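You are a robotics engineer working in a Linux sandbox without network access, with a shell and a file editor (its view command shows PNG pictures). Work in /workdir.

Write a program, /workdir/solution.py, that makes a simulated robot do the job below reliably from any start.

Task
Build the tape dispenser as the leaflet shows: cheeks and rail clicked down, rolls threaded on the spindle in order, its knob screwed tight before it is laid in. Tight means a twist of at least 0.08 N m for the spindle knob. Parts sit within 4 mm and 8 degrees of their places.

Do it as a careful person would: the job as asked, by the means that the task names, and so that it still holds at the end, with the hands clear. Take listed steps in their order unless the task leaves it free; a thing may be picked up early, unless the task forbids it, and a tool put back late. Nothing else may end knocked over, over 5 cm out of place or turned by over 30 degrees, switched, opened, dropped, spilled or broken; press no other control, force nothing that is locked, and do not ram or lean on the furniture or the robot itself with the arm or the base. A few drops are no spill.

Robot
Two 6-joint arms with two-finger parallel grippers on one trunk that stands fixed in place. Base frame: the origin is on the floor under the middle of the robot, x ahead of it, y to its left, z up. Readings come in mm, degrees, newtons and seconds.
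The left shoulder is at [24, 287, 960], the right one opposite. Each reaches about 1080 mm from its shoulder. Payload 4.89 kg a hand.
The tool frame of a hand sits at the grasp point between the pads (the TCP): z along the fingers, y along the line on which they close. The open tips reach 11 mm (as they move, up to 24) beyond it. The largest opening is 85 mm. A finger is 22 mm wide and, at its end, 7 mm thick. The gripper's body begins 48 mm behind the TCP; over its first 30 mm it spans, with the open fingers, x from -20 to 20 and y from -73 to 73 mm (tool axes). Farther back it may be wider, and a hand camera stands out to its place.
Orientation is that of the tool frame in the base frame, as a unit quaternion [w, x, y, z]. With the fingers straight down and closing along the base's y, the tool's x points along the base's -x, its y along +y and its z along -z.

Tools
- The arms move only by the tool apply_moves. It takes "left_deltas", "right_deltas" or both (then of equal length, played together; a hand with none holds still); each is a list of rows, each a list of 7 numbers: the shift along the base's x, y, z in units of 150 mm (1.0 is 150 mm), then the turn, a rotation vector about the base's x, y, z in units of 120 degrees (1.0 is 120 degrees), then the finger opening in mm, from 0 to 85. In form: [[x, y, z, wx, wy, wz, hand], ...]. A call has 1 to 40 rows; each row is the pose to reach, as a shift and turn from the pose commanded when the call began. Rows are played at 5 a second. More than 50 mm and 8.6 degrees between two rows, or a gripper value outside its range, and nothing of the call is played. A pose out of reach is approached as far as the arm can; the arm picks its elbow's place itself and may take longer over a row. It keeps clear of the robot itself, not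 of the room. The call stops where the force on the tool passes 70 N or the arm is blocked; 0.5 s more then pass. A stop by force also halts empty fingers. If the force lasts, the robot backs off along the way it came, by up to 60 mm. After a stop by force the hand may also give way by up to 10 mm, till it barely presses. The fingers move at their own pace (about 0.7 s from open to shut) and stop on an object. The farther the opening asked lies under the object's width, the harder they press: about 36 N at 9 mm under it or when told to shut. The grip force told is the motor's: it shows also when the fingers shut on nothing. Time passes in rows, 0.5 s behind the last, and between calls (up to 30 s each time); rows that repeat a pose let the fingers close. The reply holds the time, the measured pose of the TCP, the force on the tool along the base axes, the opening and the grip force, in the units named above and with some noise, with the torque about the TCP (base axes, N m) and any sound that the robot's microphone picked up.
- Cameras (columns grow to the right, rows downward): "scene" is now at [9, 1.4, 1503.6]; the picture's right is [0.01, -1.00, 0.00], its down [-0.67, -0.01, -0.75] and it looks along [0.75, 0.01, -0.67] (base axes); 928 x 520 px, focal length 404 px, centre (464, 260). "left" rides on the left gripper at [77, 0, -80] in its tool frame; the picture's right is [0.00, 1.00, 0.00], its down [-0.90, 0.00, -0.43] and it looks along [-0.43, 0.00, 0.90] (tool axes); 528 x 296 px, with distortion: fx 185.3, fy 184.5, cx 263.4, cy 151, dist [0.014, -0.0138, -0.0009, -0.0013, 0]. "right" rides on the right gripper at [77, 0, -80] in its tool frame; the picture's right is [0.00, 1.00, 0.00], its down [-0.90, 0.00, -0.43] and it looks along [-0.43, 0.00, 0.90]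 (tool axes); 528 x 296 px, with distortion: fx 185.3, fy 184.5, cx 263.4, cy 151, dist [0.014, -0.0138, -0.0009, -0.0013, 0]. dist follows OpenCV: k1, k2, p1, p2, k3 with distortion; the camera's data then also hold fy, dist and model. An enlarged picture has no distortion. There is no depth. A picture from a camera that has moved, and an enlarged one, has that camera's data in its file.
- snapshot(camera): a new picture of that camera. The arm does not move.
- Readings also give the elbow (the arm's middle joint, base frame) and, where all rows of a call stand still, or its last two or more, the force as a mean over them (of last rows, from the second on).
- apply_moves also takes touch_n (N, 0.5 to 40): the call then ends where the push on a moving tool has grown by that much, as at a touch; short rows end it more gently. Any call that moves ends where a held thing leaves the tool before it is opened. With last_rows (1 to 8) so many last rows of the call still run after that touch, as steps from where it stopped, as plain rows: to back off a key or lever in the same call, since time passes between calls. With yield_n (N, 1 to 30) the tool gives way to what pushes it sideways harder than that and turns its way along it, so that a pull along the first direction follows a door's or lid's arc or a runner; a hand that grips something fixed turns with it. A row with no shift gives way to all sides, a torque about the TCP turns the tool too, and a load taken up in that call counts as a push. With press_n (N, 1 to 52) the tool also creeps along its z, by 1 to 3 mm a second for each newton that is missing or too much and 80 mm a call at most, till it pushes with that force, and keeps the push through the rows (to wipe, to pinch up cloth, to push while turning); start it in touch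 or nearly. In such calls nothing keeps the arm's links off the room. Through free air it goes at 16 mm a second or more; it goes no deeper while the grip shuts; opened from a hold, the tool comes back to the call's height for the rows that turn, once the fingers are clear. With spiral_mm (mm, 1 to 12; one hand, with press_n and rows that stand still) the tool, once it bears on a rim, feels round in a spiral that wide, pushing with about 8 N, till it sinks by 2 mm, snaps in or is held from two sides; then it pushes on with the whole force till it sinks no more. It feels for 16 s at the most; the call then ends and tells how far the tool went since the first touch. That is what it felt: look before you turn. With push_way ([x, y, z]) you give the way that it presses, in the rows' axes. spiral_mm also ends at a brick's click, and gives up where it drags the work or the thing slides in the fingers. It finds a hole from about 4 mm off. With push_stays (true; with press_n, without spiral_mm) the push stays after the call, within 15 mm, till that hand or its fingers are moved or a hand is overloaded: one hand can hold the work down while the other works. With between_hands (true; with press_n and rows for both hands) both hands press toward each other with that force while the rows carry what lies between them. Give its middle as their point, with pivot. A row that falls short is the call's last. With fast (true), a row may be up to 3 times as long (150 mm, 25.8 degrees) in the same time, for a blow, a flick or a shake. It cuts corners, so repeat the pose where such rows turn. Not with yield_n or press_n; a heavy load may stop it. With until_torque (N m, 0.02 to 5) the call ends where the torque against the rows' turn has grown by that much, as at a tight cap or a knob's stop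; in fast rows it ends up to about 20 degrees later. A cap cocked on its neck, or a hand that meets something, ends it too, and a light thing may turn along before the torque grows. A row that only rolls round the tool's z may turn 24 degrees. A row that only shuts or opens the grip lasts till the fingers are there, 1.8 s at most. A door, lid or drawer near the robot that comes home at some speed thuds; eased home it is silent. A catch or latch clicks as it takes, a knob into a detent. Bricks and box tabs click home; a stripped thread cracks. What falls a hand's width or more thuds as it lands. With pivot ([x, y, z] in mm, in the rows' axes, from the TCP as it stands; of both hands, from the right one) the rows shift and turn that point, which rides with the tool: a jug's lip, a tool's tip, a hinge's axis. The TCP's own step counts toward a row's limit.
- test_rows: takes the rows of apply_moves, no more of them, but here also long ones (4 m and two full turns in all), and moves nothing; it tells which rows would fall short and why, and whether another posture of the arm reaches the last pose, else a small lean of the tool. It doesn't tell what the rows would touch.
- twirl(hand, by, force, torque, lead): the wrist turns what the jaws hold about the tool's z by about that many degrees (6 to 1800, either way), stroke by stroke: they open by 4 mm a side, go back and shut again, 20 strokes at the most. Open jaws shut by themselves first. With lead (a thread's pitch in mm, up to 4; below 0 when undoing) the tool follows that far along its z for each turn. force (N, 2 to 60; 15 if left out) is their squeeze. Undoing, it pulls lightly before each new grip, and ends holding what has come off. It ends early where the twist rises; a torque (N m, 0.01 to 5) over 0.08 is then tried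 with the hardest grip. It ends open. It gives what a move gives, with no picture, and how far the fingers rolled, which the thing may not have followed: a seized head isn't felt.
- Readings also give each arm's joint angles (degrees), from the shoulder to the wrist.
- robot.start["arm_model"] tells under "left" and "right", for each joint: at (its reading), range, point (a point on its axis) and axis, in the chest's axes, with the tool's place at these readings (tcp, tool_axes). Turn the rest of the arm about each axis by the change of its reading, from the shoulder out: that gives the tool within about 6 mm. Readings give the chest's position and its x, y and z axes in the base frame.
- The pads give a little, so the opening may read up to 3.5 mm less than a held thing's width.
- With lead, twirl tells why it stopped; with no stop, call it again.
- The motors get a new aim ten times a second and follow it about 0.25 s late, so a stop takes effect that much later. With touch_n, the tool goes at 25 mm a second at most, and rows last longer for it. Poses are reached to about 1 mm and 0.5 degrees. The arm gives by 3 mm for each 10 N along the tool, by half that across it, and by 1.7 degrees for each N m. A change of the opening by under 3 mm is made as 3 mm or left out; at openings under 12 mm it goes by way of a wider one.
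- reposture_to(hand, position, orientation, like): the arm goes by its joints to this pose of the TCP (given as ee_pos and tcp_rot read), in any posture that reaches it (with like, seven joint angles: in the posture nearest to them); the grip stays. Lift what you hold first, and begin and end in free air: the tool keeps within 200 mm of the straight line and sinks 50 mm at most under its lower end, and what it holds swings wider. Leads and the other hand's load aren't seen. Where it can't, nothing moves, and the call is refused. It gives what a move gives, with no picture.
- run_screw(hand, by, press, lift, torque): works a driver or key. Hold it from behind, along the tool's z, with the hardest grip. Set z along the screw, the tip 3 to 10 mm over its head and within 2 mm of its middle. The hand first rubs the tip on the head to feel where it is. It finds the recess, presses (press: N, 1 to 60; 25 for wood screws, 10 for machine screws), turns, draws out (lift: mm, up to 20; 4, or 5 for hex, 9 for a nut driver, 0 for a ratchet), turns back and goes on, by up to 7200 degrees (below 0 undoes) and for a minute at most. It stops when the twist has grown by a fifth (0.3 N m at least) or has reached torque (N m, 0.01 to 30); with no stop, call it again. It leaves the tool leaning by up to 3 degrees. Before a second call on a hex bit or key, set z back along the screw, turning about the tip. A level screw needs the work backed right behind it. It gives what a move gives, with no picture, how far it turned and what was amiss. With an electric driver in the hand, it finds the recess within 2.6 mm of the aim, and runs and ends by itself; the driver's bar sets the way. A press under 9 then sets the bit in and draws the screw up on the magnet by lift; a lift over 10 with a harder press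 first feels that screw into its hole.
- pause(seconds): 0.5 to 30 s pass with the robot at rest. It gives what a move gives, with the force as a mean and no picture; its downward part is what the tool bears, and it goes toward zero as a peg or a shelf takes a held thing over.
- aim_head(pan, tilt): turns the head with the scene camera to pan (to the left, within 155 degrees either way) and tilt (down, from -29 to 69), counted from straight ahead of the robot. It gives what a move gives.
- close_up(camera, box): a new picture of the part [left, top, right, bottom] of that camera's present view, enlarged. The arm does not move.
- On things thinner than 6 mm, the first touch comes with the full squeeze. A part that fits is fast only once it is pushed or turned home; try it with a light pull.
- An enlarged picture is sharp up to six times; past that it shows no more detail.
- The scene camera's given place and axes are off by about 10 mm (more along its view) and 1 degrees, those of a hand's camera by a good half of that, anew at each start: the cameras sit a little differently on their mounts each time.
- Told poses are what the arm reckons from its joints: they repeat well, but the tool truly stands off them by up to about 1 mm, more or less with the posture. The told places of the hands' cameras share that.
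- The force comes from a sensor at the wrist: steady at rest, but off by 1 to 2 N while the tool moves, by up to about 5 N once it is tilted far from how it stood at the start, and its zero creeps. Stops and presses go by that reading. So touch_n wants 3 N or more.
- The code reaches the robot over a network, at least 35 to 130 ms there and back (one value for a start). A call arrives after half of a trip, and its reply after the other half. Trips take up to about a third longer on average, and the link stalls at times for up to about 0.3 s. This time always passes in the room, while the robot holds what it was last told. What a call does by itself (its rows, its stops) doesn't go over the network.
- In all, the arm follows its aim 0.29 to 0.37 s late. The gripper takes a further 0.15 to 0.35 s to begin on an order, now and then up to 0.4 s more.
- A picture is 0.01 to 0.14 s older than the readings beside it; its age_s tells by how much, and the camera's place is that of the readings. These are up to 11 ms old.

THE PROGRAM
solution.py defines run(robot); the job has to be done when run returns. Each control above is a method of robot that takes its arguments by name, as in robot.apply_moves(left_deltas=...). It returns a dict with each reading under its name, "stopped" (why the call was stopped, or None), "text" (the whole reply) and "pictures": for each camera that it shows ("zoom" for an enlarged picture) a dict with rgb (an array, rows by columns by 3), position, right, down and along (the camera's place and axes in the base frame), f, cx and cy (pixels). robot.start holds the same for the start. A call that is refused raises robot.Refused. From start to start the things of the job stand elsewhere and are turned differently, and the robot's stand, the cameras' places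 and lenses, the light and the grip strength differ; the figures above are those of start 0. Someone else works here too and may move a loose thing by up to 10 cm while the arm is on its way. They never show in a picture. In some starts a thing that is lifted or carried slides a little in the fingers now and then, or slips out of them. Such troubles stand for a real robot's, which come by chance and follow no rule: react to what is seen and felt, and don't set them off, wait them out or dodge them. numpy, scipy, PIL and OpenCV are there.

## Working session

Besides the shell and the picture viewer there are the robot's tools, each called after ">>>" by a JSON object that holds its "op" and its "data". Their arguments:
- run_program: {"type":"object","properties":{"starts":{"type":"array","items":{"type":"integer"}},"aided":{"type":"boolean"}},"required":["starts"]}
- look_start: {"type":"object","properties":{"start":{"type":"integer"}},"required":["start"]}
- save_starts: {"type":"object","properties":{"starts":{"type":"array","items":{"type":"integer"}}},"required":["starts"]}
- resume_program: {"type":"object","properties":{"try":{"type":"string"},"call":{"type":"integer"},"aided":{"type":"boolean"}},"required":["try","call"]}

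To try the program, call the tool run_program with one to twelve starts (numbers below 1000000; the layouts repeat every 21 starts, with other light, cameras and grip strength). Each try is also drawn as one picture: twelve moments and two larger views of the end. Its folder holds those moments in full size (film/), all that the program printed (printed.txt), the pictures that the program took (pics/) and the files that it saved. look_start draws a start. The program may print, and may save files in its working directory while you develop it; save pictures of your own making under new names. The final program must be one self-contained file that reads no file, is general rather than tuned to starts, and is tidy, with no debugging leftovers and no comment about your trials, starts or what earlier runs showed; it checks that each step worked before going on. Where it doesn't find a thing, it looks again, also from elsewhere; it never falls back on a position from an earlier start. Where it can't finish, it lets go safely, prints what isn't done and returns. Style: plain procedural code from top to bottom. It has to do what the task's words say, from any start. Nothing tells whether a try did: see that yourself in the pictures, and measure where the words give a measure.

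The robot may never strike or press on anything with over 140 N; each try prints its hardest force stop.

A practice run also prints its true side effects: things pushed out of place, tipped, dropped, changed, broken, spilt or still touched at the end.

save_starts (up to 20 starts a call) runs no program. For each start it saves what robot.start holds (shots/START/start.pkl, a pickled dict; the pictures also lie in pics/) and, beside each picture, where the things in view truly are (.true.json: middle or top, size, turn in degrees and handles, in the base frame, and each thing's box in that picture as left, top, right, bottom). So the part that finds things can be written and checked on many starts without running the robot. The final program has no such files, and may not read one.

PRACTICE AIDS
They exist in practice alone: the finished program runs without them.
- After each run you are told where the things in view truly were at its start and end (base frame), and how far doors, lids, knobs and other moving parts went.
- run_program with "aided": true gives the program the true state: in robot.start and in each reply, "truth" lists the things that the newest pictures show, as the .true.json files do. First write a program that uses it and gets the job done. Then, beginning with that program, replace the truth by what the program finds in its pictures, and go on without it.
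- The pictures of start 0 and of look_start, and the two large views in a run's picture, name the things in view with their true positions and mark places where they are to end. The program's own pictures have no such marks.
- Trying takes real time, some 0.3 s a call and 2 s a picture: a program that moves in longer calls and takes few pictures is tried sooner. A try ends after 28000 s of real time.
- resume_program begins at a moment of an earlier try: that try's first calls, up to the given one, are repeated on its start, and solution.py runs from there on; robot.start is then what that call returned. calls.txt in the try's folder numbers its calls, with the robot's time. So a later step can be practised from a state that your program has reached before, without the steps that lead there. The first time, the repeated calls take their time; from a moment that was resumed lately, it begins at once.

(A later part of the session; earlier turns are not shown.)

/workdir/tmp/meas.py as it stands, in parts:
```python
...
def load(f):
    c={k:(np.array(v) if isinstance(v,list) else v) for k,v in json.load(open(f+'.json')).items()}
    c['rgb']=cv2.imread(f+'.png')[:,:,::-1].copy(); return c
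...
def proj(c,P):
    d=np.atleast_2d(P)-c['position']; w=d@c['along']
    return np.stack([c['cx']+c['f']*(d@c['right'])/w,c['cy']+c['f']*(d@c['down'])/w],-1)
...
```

View /workdir/tmp/m.png

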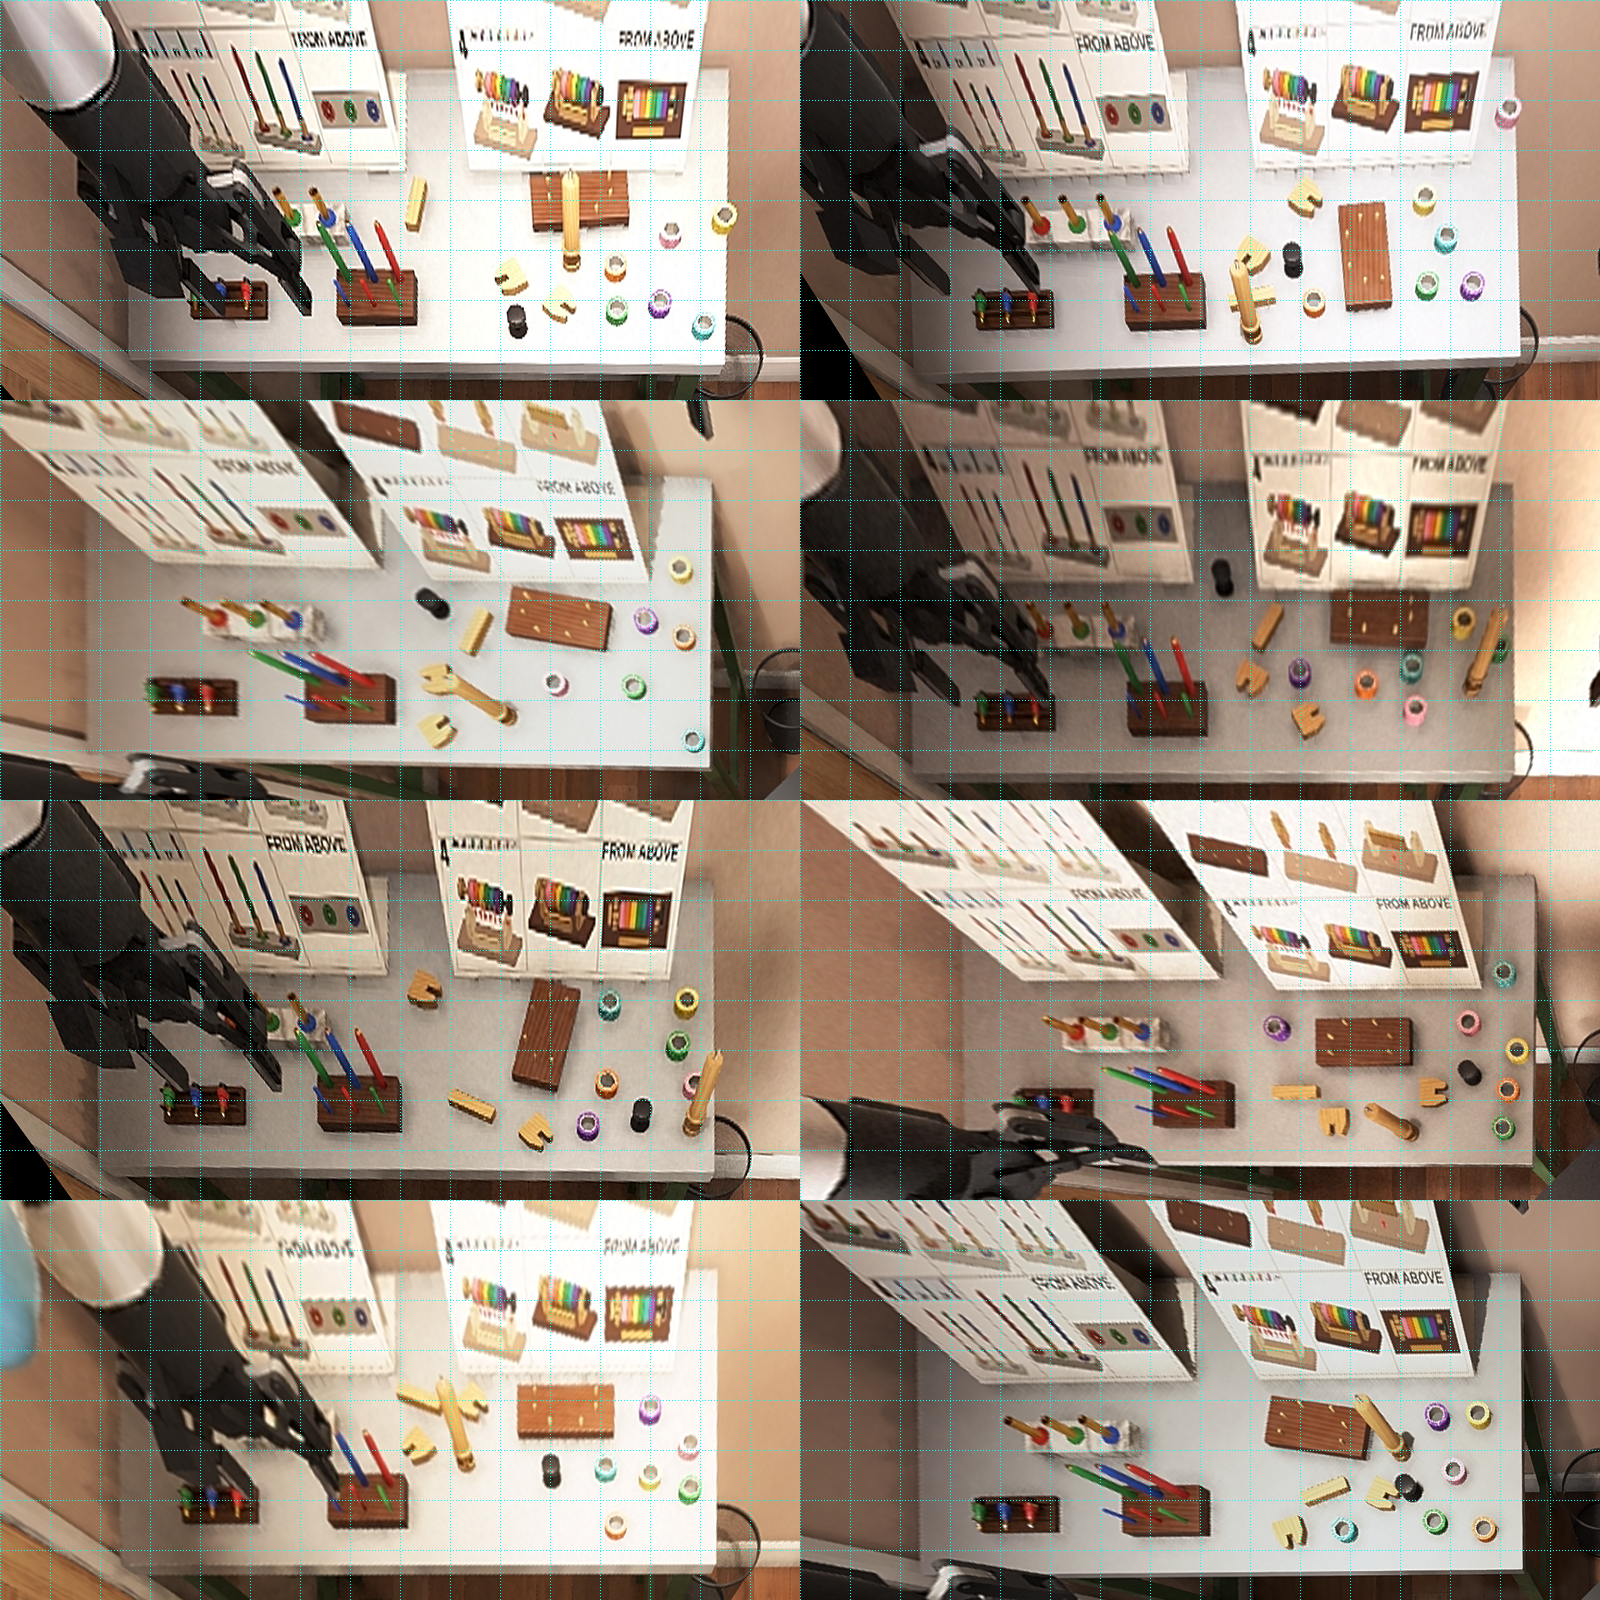

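```bash
cd /workdir; python3 - <<'EOF'
import sys,pickle; sys.path.insert(0,'tmp')
from meas import *
from scipy.spatial.transform import Rotation as Rot
def tip(g): return 11+np.sqrt(57**2-(g/2-5.5)**2)-np.sqrt(57**2-37**2)
for s in range(6): print([(h[0],g,gap) for h,g,gap,p in pickle.load(open(f'survey/{s}/fingers.pkl','rb'))])
L=pickle.load(open('survey/4/fingers.pkl','rb'))
ims=[]
for h,g,gap,p in L[3:5]:
    a=np.array([-0.4305,0,0.9026]); rt=np.array([0,1.,0]); dn=np.cross(a,rt)
    c=dict(p,position=np.array([77,0,-79.6]),right=rt,down=dn,along=a)
    im=cv2.resize((255*(p['rgb']/255)**0.6).astype(np.uint8),None,fx=3,fy=3,interpolation=cv2.INTER_CUBIC)
    for sg in (1,-1):
        for x in (11,-11):
            for y in (gap/2,gap/2+7):
                for z in (tip(gap),tip(gap)-37.5):
                    u=proj(c,[x,sg*y,z])[0]; cv2.circle(im,(int(u[0]*3),int(u[1]*3)),3,(255,0,0) if x>0 else (0,255,0),-1)
    ims.append(im[100:860])
cv2.imwrite('tmp/m.png',np.vstack(ims)[:,:,::-1])
EOF
```

```text
[('l', 85, 85.3), ('l', 50, 50.4), ('l', 16, 16.4), ('r', 85, 85.3), ('r', 50, 50.4), ('r', 16, 16.4)]
[('l', 85, 85.1), ('l', 50, 50.4), ('l', 16, 16.5), ('r', 85, 85.1), ('r', 50, 50.4), ('r', 16, 16.5)]
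[('l', 85, 85.2), ('l', 50, 50.4), ('l', 16, 16.3), ('r', 85, 85.2), ('r', 50, 50.4), ('r', 16, 16.1)]
[('l', 85, 85.3), ('l', 50, 50.4), ('l', 16, 16.4), ('r', 85, 85.3), ('r', 50, 50.4), ('r', 16, 16.4)]
[('l', 85, 85.2), ('l', 50, 50.3), ('l', 16, 16.3), ('r', 85, 85.2), ('r', 50, 50.3), ('r', 16, 16.3)]
[('l', 85, 85.1), ('l', 50, 50.4), ('l', 16, 16.4), ('r', 85, 85.1), ('r', 50, 50.4), ('r', 16, 16.4)]
```

View /workdir/tmp/m.png

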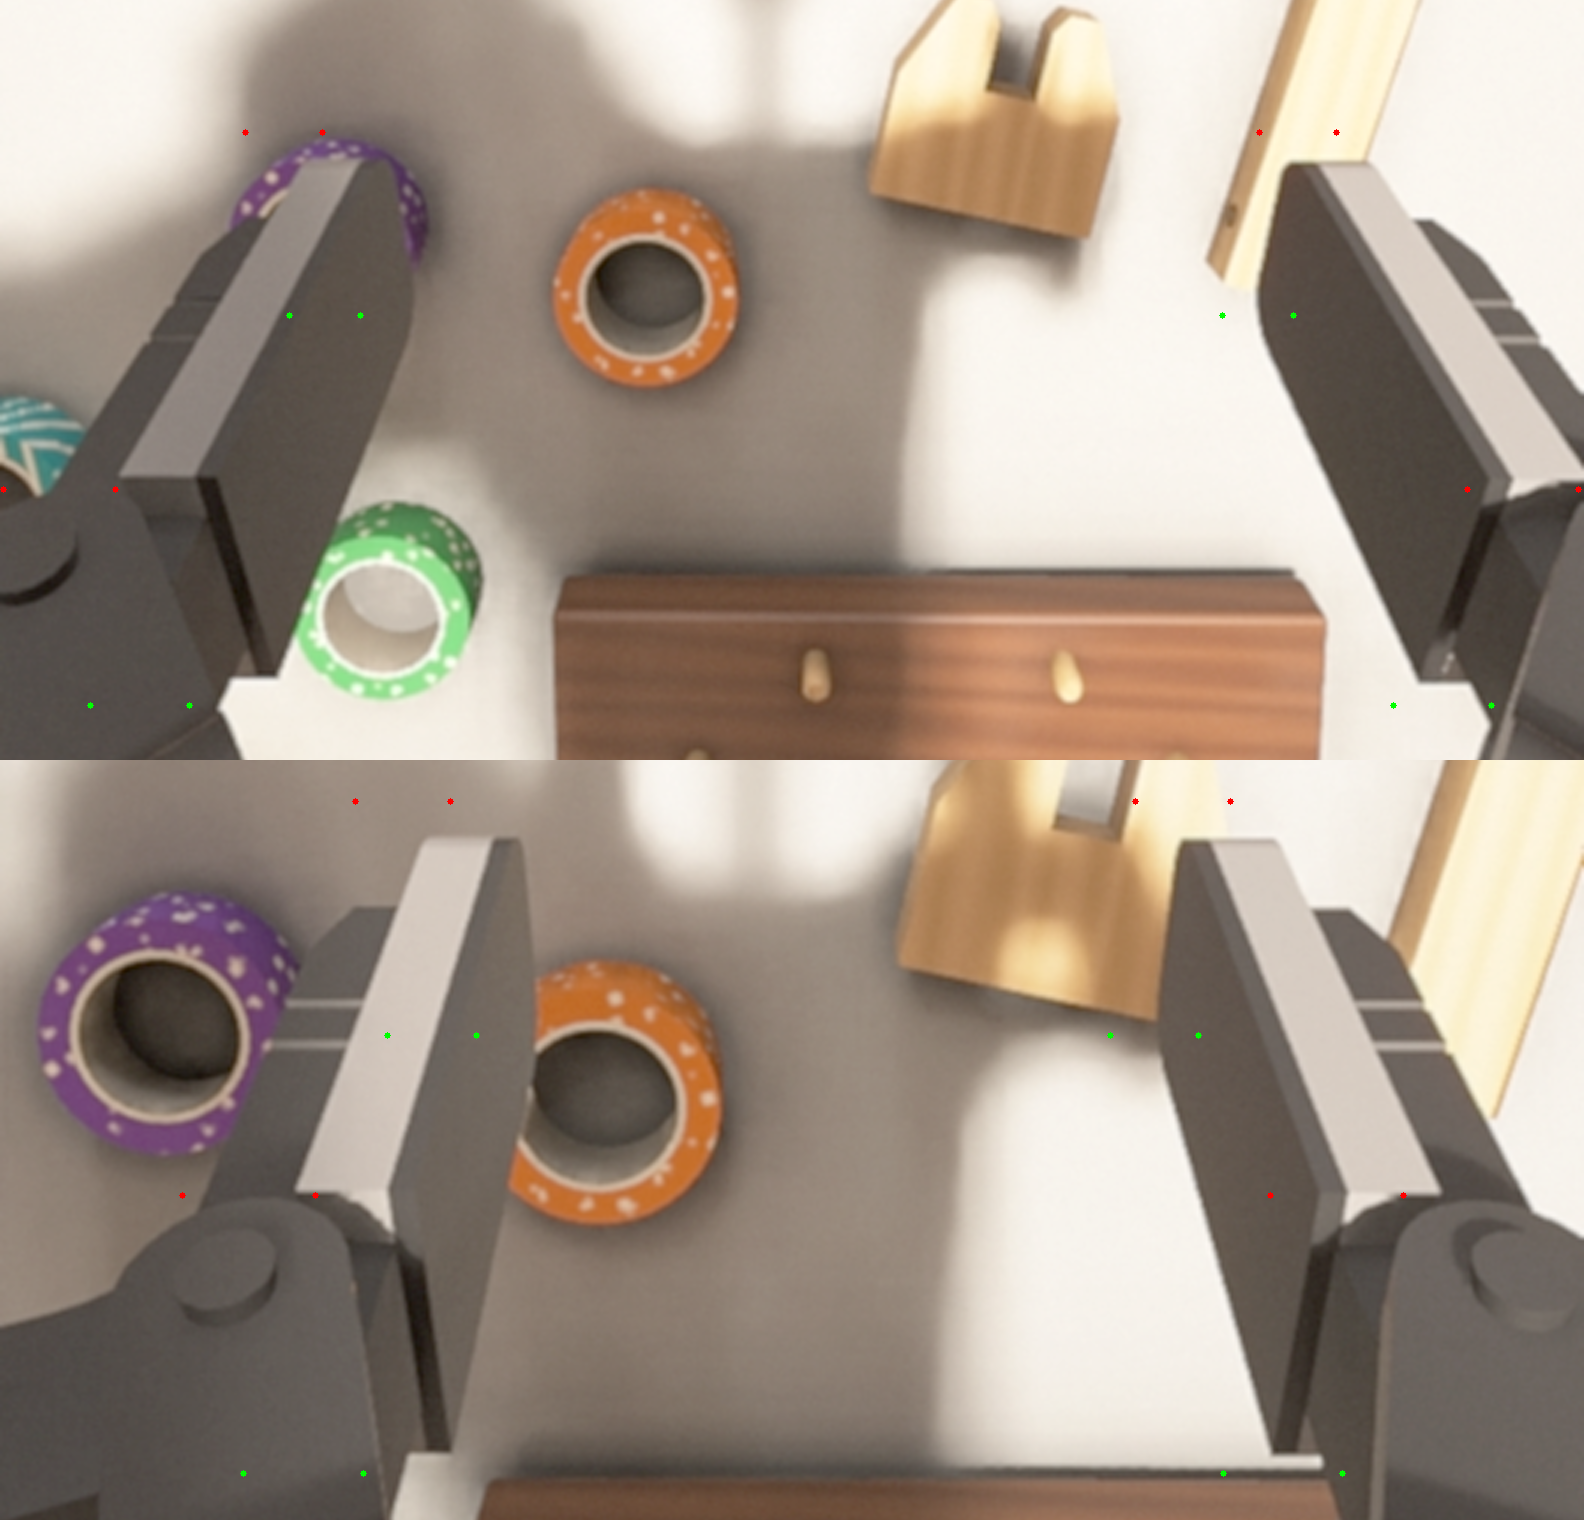

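```bash
cd /workdir; ls; ls dev tmp; cat dev/kin.py; cat dev/base.py
```

```text
dev
pics
runs
shots
solution.py
start0
survey
tmp
dev:
base.py
kin.py

tmp:
lay.py
m.png
m0.png
m1.png
m2.png
meas.py
mont.py
import numpy as np
from scipy.spatial.transform import Rotation as Rot
UP=np.array([0,0,1.])
MIRROR=np.diag([1.,-1,1,1])
def fk(hand,q):
    a,b,c,d,e,f=np.radians(q)
    r=np.array([np.cos(a),-np.sin(a),0]); n=np.array([np.sin(a),np.cos(a),0])
    sh=np.array([60,420,960.])-138*n
    el=sh+425*(np.sin(b)*r+np.cos(b)*UP)
    w1=el+131*n+392*(np.sin(b+c)*r+np.cos(b+c)*UP)
    ph=b+c-d; a5=np.cos(ph)*r-np.sin(ph)*UP
    z=-np.cos(e)*n+np.sin(e)*np.cross(n,a5)
    x=-a5*np.cos(f)+np.cross(z,a5)*np.sin(f)
    T=np.eye(4); T[:3,0]=x; T[:3,1]=np.cross(z,x); T[:3,2]=z; T[:3,3]=w1-127*n+100*a5+242*z
    return T if hand=='left' else MIRROR@T@MIRROR
def ik(hand,T):
    if hand=='right': T=MIRROR@T@MIRROR
    x,z=T[:3,0],T[:3,2]; w=T[:3,3]-242*z-[60,420,960]
    a=-np.arctan2(w[1],w[0])-np.arcsin(134/np.hypot(w[0],w[1]))
    r=np.array([np.cos(a),-np.sin(a),0]); n=np.array([np.sin(a),np.cos(a),0])
    e=np.arccos(-z@n); a5=np.cross(z,n)/np.sin(e)
    ph=np.arctan2(-a5[2],a5@r); u=w-100*a5; rho,h=u@r,u[2]
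    c=np.arccos((rho*rho+h*h-425**2-392**2)/(2*425*392))
    b=np.arctan2(rho,h)-np.arctan2(392*np.sin(c),425+392*np.cos(c))
    return np.degrees([a,b,c,b+c-ph,e,np.arctan2(x@np.cross(z,a5),-x@a5)])
import time, pickle
import numpy as np
from scipy.spatial.transform import Rotation as Rot

def unit(v):
    v=np.asarray(v,float); return v/np.linalg.norm(v)
def pose_of(r,h):
    q=r[h+"_tcp_rot"]
    return np.array(r[h+"_ee_pos"],float), Rot.from_quat([q[1],q[2],q[3],q[0]]).as_matrix()
def frame(z,y):
    z=unit(z); y=unit(np.asarray(y,float)-z*np.dot(y,z)); return np.column_stack([np.cross(y,z),y,z])
S={}
def go(robot,h,p,R,g,step=40,hold=0,**kw):
    p0,R0=pose_of(S['r'],h)
    d=np.asarray(p,float)-p0; w=Rot.from_matrix(R@R0.T).as_rotvec(degrees=True)
    n=int(max(1,np.ceil(np.linalg.norm(d)/step),np.ceil(np.linalg.norm(w)/8)))
    rows=[[*(d*k/n/150),*(w*k/n/120),g] for k in range(1,n+1)]
    rows+= [rows[-1]]*hold
    t=time.time()
    r=robot.apply_moves(**{h+"_deltas":[[float(x) for x in q] for q in rows]},**kw)
    S['r']=r
    p1,R1=pose_of(r,h)
    print('go',h,np.round(p,1),'err',np.round(p1-p,2),np.round(Rot.from_matrix(R1@R.T).as_rotvec(degrees=True),2),r['stopped'],'real %.1f'%(time.time()-t),list(r['pictures']),r[h+'_joint angles'])
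    return r
def cam_of(r,h):
    p,R=pose_of(r,h)
    a=np.array([-0.4305,0,0.9026]); rt=np.array([0,1.,0]); dn=np.cross(a,rt)
    return dict(position=p+R@[77,0,-80],right=R@rt,down=R@dn,along=R@a,f=185.3,cx=263.4,cy=151.)
def proj(c,P):
    d=np.asarray(P,float)-c['position']
    return np.array([c['cx']+c['f']*(d@c['right'])/(d@c['along']),c['cy']+c['f']*(d@c['down'])/(d@c['along'])])
def zoom(robot,cam,P,rad):
    c=robot.start['pictures']['scene'] if cam=='scene' else cam_of(S['r'],cam)
    u=proj(c,P); k=rad*c['f']/((np.asarray(P)-c['position'])@c['along'])
    return robot.close_up(camera=cam,box=[float(x) for x in (u[0]-k*1.784,u[1]-k,u[0]+k*1.784,u[1]+k)])
```

```bash
cd /workdir; cat solution.py; cat tmp/lay.py; cat tmp/meas.py; cat tmp/mont.py; ls survey/0/pics
```

```text
import time, pickle
import numpy as np
from scipy.spatial.transform import Rotation as Rot

def unit(v):
    v=np.asarray(v,float); return v/np.linalg.norm(v)
def pose_of(r,h):
    q=r[h+"_tcp_rot"]
    return np.array(r[h+"_ee_pos"],float), Rot.from_quat([q[1],q[2],q[3],q[0]]).as_matrix()
def frame(z,y):
    z=unit(z); y=unit(np.asarray(y,float)-z*np.dot(y,z)); return np.column_stack([np.cross(y,z),y,z])
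S={}
def go(robot,h,p,R,g,step=40,hold=0,**kw):
    p0,R0=pose_of(S['r'],h)
    d=np.asarray(p,float)-p0; w=Rot.from_matrix(R@R0.T).as_rotvec(degrees=True)
    n=int(max(1,np.ceil(np.linalg.norm(d)/step),np.ceil(np.linalg.norm(w)/8)))
    rows=[[*(d*k/n/150),*(w*k/n/120),g] for k in range(1,n+1)]
    rows+= [rows[-1]]*hold
    t=time.time()
    r=robot.apply_moves(**{h+"_deltas":[[float(x) for x in q] for q in rows]},**kw)
    S['r']=r
    p1,R1=pose_of(r,h)
    print('go',h,np.round(p,1),'err',np.round(p1-p,2),np.round(Rot.from_matrix(R1@R.T).as_rotvec(degrees=True),2),r['stopped'],'real %.1f'%(time.time()-t),list(r['pictures']),r[h+'_joint angles'])
    return r
def cam_of(r,h):
    p,R=pose_of(r,h)
    a=np.array([-0.4305,0,0.9026]); rt=np.array([0,1.,0]); dn=np.cross(a,rt)
    return dict(position=p+R@[77,0,-80],right=R@rt,down=R@dn,along=R@a,f=185.3,cx=263.4,cy=151.)
def proj(c,P):
    d=np.asarray(P,float)-c['position']
    return np.array([c['cx']+c['f']*(d@c['right'])/(d@c['along']),c['cy']+c['f']*(d@c['down'])/(d@c['along'])])
def zoom(robot,cam,P,rad):
    c=robot.start['pictures']['scene'] if cam=='scene' else cam_of(S['r'],cam)
    u=proj(c,P); k=rad*c['f']/((np.asarray(P)-c['position'])@c['along'])
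    return robot.close_up(camera=cam,box=[float(x) for x in (u[0]-k*1.784,u[1]-k,u[0]+k*1.784,u[1]+k)])
import numpy as np
from scipy.spatial.transform import Rotation as Rot
UP=np.array([0,0,1.])
MIRROR=np.diag([1.,-1,1,1])
def fk(hand,q):
    a,b,c,d,e,f=np.radians(q)
    r=np.array([np.cos(a),-np.sin(a),0]); n=np.array([np.sin(a),np.cos(a),0])
    sh=np.array([60,420,960.])-138*n
    el=sh+425*(np.sin(b)*r+np.cos(b)*UP)
    w1=el+131*n+392*(np.sin(b+c)*r+np.cos(b+c)*UP)
    ph=b+c-d; a5=np.cos(ph)*r-np.sin(ph)*UP
    z=-np.cos(e)*n+np.sin(e)*np.cross(n,a5)
    x=-a5*np.cos(f)+np.cross(z,a5)*np.sin(f)
    T=np.eye(4); T[:3,0]=x; T[:3,1]=np.cross(z,x); T[:3,2]=z; T[:3,3]=w1-127*n+100*a5+242*z
    return T if hand=='left' else MIRROR@T@MIRROR
def ik(hand,T):
    if hand=='right': T=MIRROR@T@MIRROR
    x,z=T[:3,0],T[:3,2]; w=T[:3,3]-242*z-[60,420,960]
    a=-np.arctan2(w[1],w[0])-np.arcsin(134/np.hypot(w[0],w[1]))
    r=np.array([np.cos(a),-np.sin(a),0]); n=np.array([np.sin(a),np.cos(a),0])
    e=np.arccos(-z@n); a5=np.cross(z,n)/np.sin(e)
    ph=np.arctan2(-a5[2],a5@r); u=w-100*a5; rho,h=u@r,u[2]
    c=np.arccos((rho*rho+h*h-425**2-392**2)/(2*425*392))
    b=np.arctan2(rho,h)-np.arctan2(392*np.sin(c),425+392*np.cos(c))
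    return np.degrees([a,b,c,b+c-ph,e,np.arctan2(x@np.cross(z,a5),-x@a5)])
def rows_for(h,T0,Ts,g):
    return [[*map(float,(T[:3,3]-T0[:3,3])/150),*map(float,Rot.from_matrix(T[:3,:3]@T0[:3,:3].T).as_rotvec(degrees=True)/120),g] for T in Ts]
def T_of(r,h):
    T=np.eye(4); T[:3,3],T[:3,:3]=pose_of(r,h); return T
def jm(robot,h,q1,g=85):
    T0=T_of(S['r'],h); q0=ik(h,T0); n=25
    S['r']=robot.apply_moves(**{h+'_deltas':rows_for(h,T0,[fk(h,q0+(q1-q0)*k/n) for k in range(1,n+1)],g)})
def run(robot):
    S['r']=robot.start
    park=np.array([-8,-22,112,90,90,-8.])
    for h in ('left','right'): jm(robot,h,park)
    r=robot.snapshot(camera='scene'); c=r['pictures']['scene']
    th=r['truth']['things'] if isinstance(r['truth'],dict) else r['truth']
    base=[t for t in th if t['name']=='dispenser base'][0]
    turned=robot.start['head pan, tilt'][1]>48
    P=np.array(base['centre'])+([-60,60,0] if turned else [-90,0,0])
    u=proj(c,P); k=c['f']/400
    for dx in (-1,0,1):
        for dy in (-1,0,1):
            x,y=u[0]+dx*170*k,u[1]+dy*90*k
            robot.close_up(camera='scene',box=[float(v) for v in (x-116*k,max(0,y-65*k),x+116*k,min(519,y+65*k))])
    log=[]
    for h in ('left','right'):
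        T=np.eye(4); T[:3,:3]=frame([-0.35,0,-1],[0,1,0]); T[:3,3]=[P[0]-110,P[1]+(30 if h=='left' else -30),930]
        jm(robot,h,ik(h,T))
        for g in (85,50,16):
            S['r']=robot.apply_moves(**{h+'_deltas':[[0,0,0,0,0,0,g]]*5})
            p=robot.close_up(camera=h,box=[143,150,383,285] if g==85 else [173,160,353,261])['pictures']['zoom']
            log.append((h,g,S['r'][h+'_finger_gap'],p))
        robot.snapshot(camera=h)
        jm(robot,h,park)
    pickle.dump(log,open('fingers.pkl','wb'))
    pickle.dump(th,open('truth.pkl','wb'))
import json,glob,pickle,numpy as np
def things(s):
    th={}
    for c in ('scene','left','right'):
        for t in json.load(open(f'/workdir/shots/{s}/pics/000_{c}.true.json'))['things']:
            th[(t['name'],tuple(t['centre']))]=t
    return list(th.values())
if __name__=='__main__':
  for s in range(20):
    st=pickle.load(open(f'shots/{s}/start.pkl','rb'))
    out=[]
    for t in sorted(things(s),key=lambda t:t['name']):
        n=t['name']
        if 'pen' in n.split() or 'ink' in n or 'nib' in n: continue
        c=t['centre']
        dl=np.hypot(c[0]-60,c[1]-420); dr=np.hypot(c[0]-60,c[1]+420)
        n=n.replace(' tape roll','').replace('dispenser ','').replace('tape ','').replace('spindle knob','knob')
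        out.append(f"{n[:4]}({c[0]:.0f},{c[1]:.0f}"+(f",{t['yaw']:.0f}°" if n in('base','leaflet') else '')+f")[{min(dl,dr):.0f}{'L' if dl<dr else 'R'}]"+('' if t['foot_top_z'][0]==740 else f"z{t['foot_top_z']}"))
    print(s,st['chest position'][2],' '.join(out))
import json,numpy as np,cv2
def load(f):
    c={k:(np.array(v) if isinstance(v,list) else v) for k,v in json.load(open(f+'.json')).items()}
    c['rgb']=cv2.imread(f+'.png')[:,:,::-1].copy(); return c
def ray(c,u):
    u=np.atleast_2d(np.array(u,float))
    return c['along']+np.outer((u[:,0]-c['cx'])/c['f'],c['right'])+np.outer((u[:,1]-c['cy'])/c['f'],c['down'])
def onz(c,u,z):
    d=ray(c,u); return c['position']+d*((z-c['position'][2])/d[:,2])[:,None]
def proj(c,P):
    d=np.atleast_2d(P)-c['position']; w=d@c['along']
    return np.stack([c['cx']+c['f']*(d@c['right'])/w,c['cy']+c['f']*(d@c['down'])/w],-1)
def ortho(c,O,a,b,ra,rb,k):
    A,B=np.meshgrid(np.arange(ra[0],ra[1],1/k),np.arange(rb[1],rb[0],-1/k))
    P=np.array(O)+A[...,None]*np.array(a)+B[...,None]*np.array(b)
    u=proj(c,P.reshape(-1,3)).reshape(*A.shape,2).astype(np.float32)
    im=cv2.remap(c['rgb'],u[...,0],u[...,1],cv2.INTER_CUBIC).copy()
    for x in range(int(np.ceil(ra[0]/5)*5),ra[1],5):
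        X=int(round((x-ra[0])*k)); im[::4,X]=(0,255,255) if x%10==0 else (0,120,255)
        if x%10==0: cv2.putText(im,str(x),(X+2,10),0,0.35,(255,0,0))
    for y in range(int(np.ceil(rb[0]/5)*5)+5,rb[1],5):
        Y=int(round((rb[1]-y)*k)); im[Y,::4]=(0,255,255) if y%10==0 else (0,120,255)
        if y%10==0: cv2.putText(im,str(y),(2,Y-2),0,0.35,(255,0,0))
    return im
import sys
from PIL import Image, ImageDraw
out,cols,w=sys.argv[1],int(sys.argv[2]),int(sys.argv[3]); fs=sys.argv[4:]
h=int(w*296/528); rows=(len(fs)+cols-1)//cols
W=Image.new('RGB',(cols*w,rows*h))
for i,f in enumerate(fs):
    im=Image.open(f).convert('RGB').resize((w,h),Image.LANCZOS)
    ImageDraw.Draw(im).text((3,3),f.split('/')[-1][:-4],fill=(0,255,255))
    W.paste(im,((i%cols)*w,(i//cols)*h))
W.save(out)
000_left.json
000_left.png
000_right.json
000_right.png
000_scene.json
000_scene.png
005_scene.json
005_scene.png
006_zoom.json
006_zoom.png
007_zoom.json
007_zoom.png
008_zoom.json
008_zoom.png
009_zoom.json
009_zoom.png
010_zoom.json
010_zoom.png
011_zoom.json
011_zoom.png
012_zoom.json
012_zoom.png
013_zoom.json
013_zoom.png
014_zoom.json
014_zoom.png
018_zoom.json
018_zoom.png
020_zoom.json
020_zoom.png
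023_zoom.json
023_zoom.png
024_left.json
024_left.png
030_zoom.json
030_zoom.png
032_zoom.json
032_zoom.png
035_zoom.json
035_zoom.png
036_right.json
036_right.png
```

View /workdir/start0/pics/000_scene.png

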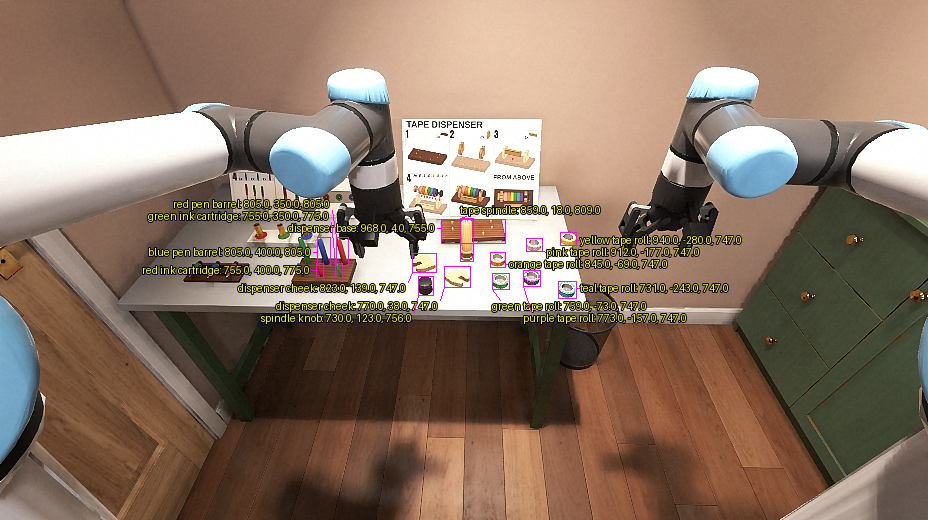

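```bash
cd /workdir; python tmp/lay.py; python tmp/mont.py tmp/m.png 3 520 survey/0/pics/00[6-9]_zoom.png survey/0/pics/01[0-4]_zoom.png; ls pics runs
```

```text
0 960.1 base(968,4,-85°)[999L] chee(823,139)[813L] chee(770,38)[806L] gree(759,-73)[780R] oran(845,-69)[860R] purp(773,-157)[760R] knob(730,123)[733L] rail(966,326)[911L] spin(859,18)[894L] teal(731,-243)[694R] yell(940,-280)[891R]
1 959.8 base(803,-88,-177°)[814R] chee(815,131)[808L] chee(922,21)[950L] gree(748,-208)[720R] oran(722,12)[778L] purp(745,-295)[696R] knob(797,51)[824L] rail(735,133)[733L] spin(669,133)[673L] teal(838,-247)[797R] yell(913,-206)[879R]
2 960.2 base(845,-63,82°)[862R] chee(1044,264)[996L] chee(733,256)[693L] gree(686,137)[687L] oran(735,34)[778L] purp(672,-213)[646R] knob(744,-157)[733R] rail(868,183)[842L] spin(746,-85)[763R] teal(750,-229)[716R] yell(854,-236)[815R]
3 960.1 base(702,-65,-143°)[734R] chee(716,256)[676L] chee(787,190)[763L] gree(513,-77)[568R] leaf(856,-159,-134°)[838R] oran(514,-217)[497R] purp(589,-186)[578R] knob(886,89)[890L] rail(801,68)[820L] spin(645,143)[647L] teal(357,-87)[446R] yell(615,-306)[567R]
4 960.0 base(863,118,-90°)[858L] chee(920,313)[867L] chee(695,133)[697L] gree(824,-20)[862R] oran(740,47)[776L] purp(727,-31)[772R] knob(837,385)[778L] rail(697,210)[671L] spin(834,276)[787L] teal(796,-118)[796R] yell(907,-62)[920R]
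5 960.1 base(900,59,-88°)[914L] chee(786,-82)[801R] chee(903,290)[853L] gree(759,114)[763L] oran(844,-224)[808R] purp(925,-123)[915R] knob(700,-24)[753R] rail(775,37)[811L] spin(722,214)[693L] teal(771,-250)[731R] yell(1018,-258)[972R]
6 960.0 base(671,-1,-136°)[741R] chee(886,197)[856L] chee(523,195)[515L] gree(509,-47)[584R] leaf(773,-123,-135°)[772R] oran(366,-44)[485R] purp(564,-140)[577R] knob(623,156)[622L] rail(575,47)[636L] spin(785,122)[784L] teal(470,56)[548L] yell(505,-182)[505R]
7 960.0 base(905,-117,-93°)[898R] chee(713,23)[764L] chee(790,138)[783L] gree(854,-352)[797R] oran(780,-91)[792R] purp(802,41)[833L] knob(979,189)[948L] rail(893,103)[891L] spin(781,-301)[731R] teal(812,-181)[789R] yell(903,-283)[854R]
8 959.9 base(920,-77,-87°)[926R] chee(782,30)[821L] chee(893,228)[855L] gree(769,-242)[731R] oran(701,-351)[645R] purp(910,-307)[857R] knob(688,4)[753L] rail(915,92)[916L] spin(681,-278)[637R] teal(785,-62)[809R] yell(774,-133)[770R]
9 959.9 base(919,29,-95°)[944L] chee(833,321)[779L] chee(765,143)[757L] gree(812,-183)[788R] oran(783,-79)[799R] purp(679,-77)[708R] knob(676,9)[741L] rail(877,203)[845L] spin(807,11)[852L] teal(674,117)[685L] yell(887,-165)[865R]
10 960.1 base(864,41,166°)[889L] chee(679,59)[717L] chee(953,274)[905L] gree(853,-215)[819R] oran(777,-76)[795R] purp(694,-39)[740R] knob(709,-141)[706R] rail(732,186)[712L] spin(700,-244)[664R] teal(931,-82)[934R] yell(936,-232)[896R]
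11 960.0 base(899,-15,-101°)[932R] chee(837,154)[821L] chee(931,232)[891L] gree(797,-215)[765R] oran(913,-183)[885R] purp(682,-249)[645R] knob(787,77)[804L] rail(685,84)[710L] spin(775,-110)[779R] teal(831,-291)[782R] yell(936,-271)[889R]
12 960.0 base(900,60,-90°)[914L] chee(798,-54)[824R] chee(689,305)[639L] gree(696,-143)[694R] oran(788,114)[790L] purp(902,-119)[894R] knob(759,189)[736L] rail(882,228)[844L] spin(793,36)[827L] teal(676,52)[718L] yell(1071,-214)[1032R]
13 960.1 base(636,66,46°)[676L] chee(470,37)[561L] chee(571,223)[548L] gree(320,-13)[483R] leaf(768,-97,-135°)[778R] oran(366,-72)[463R] purp(788,173)[769L] knob(441,-42)[537R] rail(670,236)[637L] spin(450,129)[487L] teal(536,-228)[513R] yell(408,-140)[447R]
14 959.9 base(900,70,-93°)[910L] chee(722,-84)[742R] chee(737,288)[690L] gree(745,200)[719L] oran(700,-190)[680R] purp(704,21)[758L] knob(788,2)[839L] rail(853,309)[801L] spin(728,102)[740L] teal(788,-164)[772R] yell(918,-174)[893R]
15 959.9 base(900,60,-90°)[914L] chee(923,243)[881L] chee(839,353)[782L] gree(753,-185)[732R] oran(683,-39)[730R] purp(909,-106)[905R] knob(782,88)[795L] rail(934,348)[877L] spin(812,258)[769L] teal(796,-19)[838R] yell(780,-106)[785R]
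16 959.9 base(901,101,-93°)[899L] chee(919,262)[873L] chee(820,248)[779L] gree(776,59)[802L] oran(676,-41)[723R] purp(924,-68)[933R] knob(847,-167)[827R] rail(741,344)[685L] spin(762,146)[754L] teal(674,50)[717L] yell(931,-152)[911R]
17 960.1 base(950,-40,-90°)[968R] chee(904,107)[900L] chee(925,216)[889L] gree(866,-67)[880R] oran(828,-170)[808R] purp(729,-253)[690R] knob(802,18)[844L] rail(763,130)[760L] spin(720,10)[777L] teal(841,-285)[793R] yell(955,-291)[904R]
18 960.1 base(658,77,-134°)[689L] chee(644,310)[594L] chee(530,244)[502L] gree(541,-10)[632R] leaf(789,-29,-136°)[827R] oran(574,-211)[555R] purp(478,58)[553L] knob(778,181)[757L] rail(830,319)[777L] spin(608,163)[605L] teal(500,144)[519L] yell(464,-72)[533R]
19 960.1 base(767,10,36°)[817L] chee(590,14)[668L] chee(669,193)[650L] gree(482,-19)[582R] oran(404,-76)[486R] purp(622,-167)[616R] knob(560,-30)[634R] rail(678,88)[702L] spin(628,-70)[667R] teal(597,116)[617L] yell(567,-225)[543R]
pics:

runs:
002_start0
003_start0
004_start0
005_start0
005_start3
005_start7
008_start19
009_start0
009_start1
009_start2
009_start3
009_start4
009_start5
009_start6
009_start7
009_start8
009_start9
010_start10
010_start11
010_start12
010_start13
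010_start14
010_start15
010_start16
010_start17
010_start18
```

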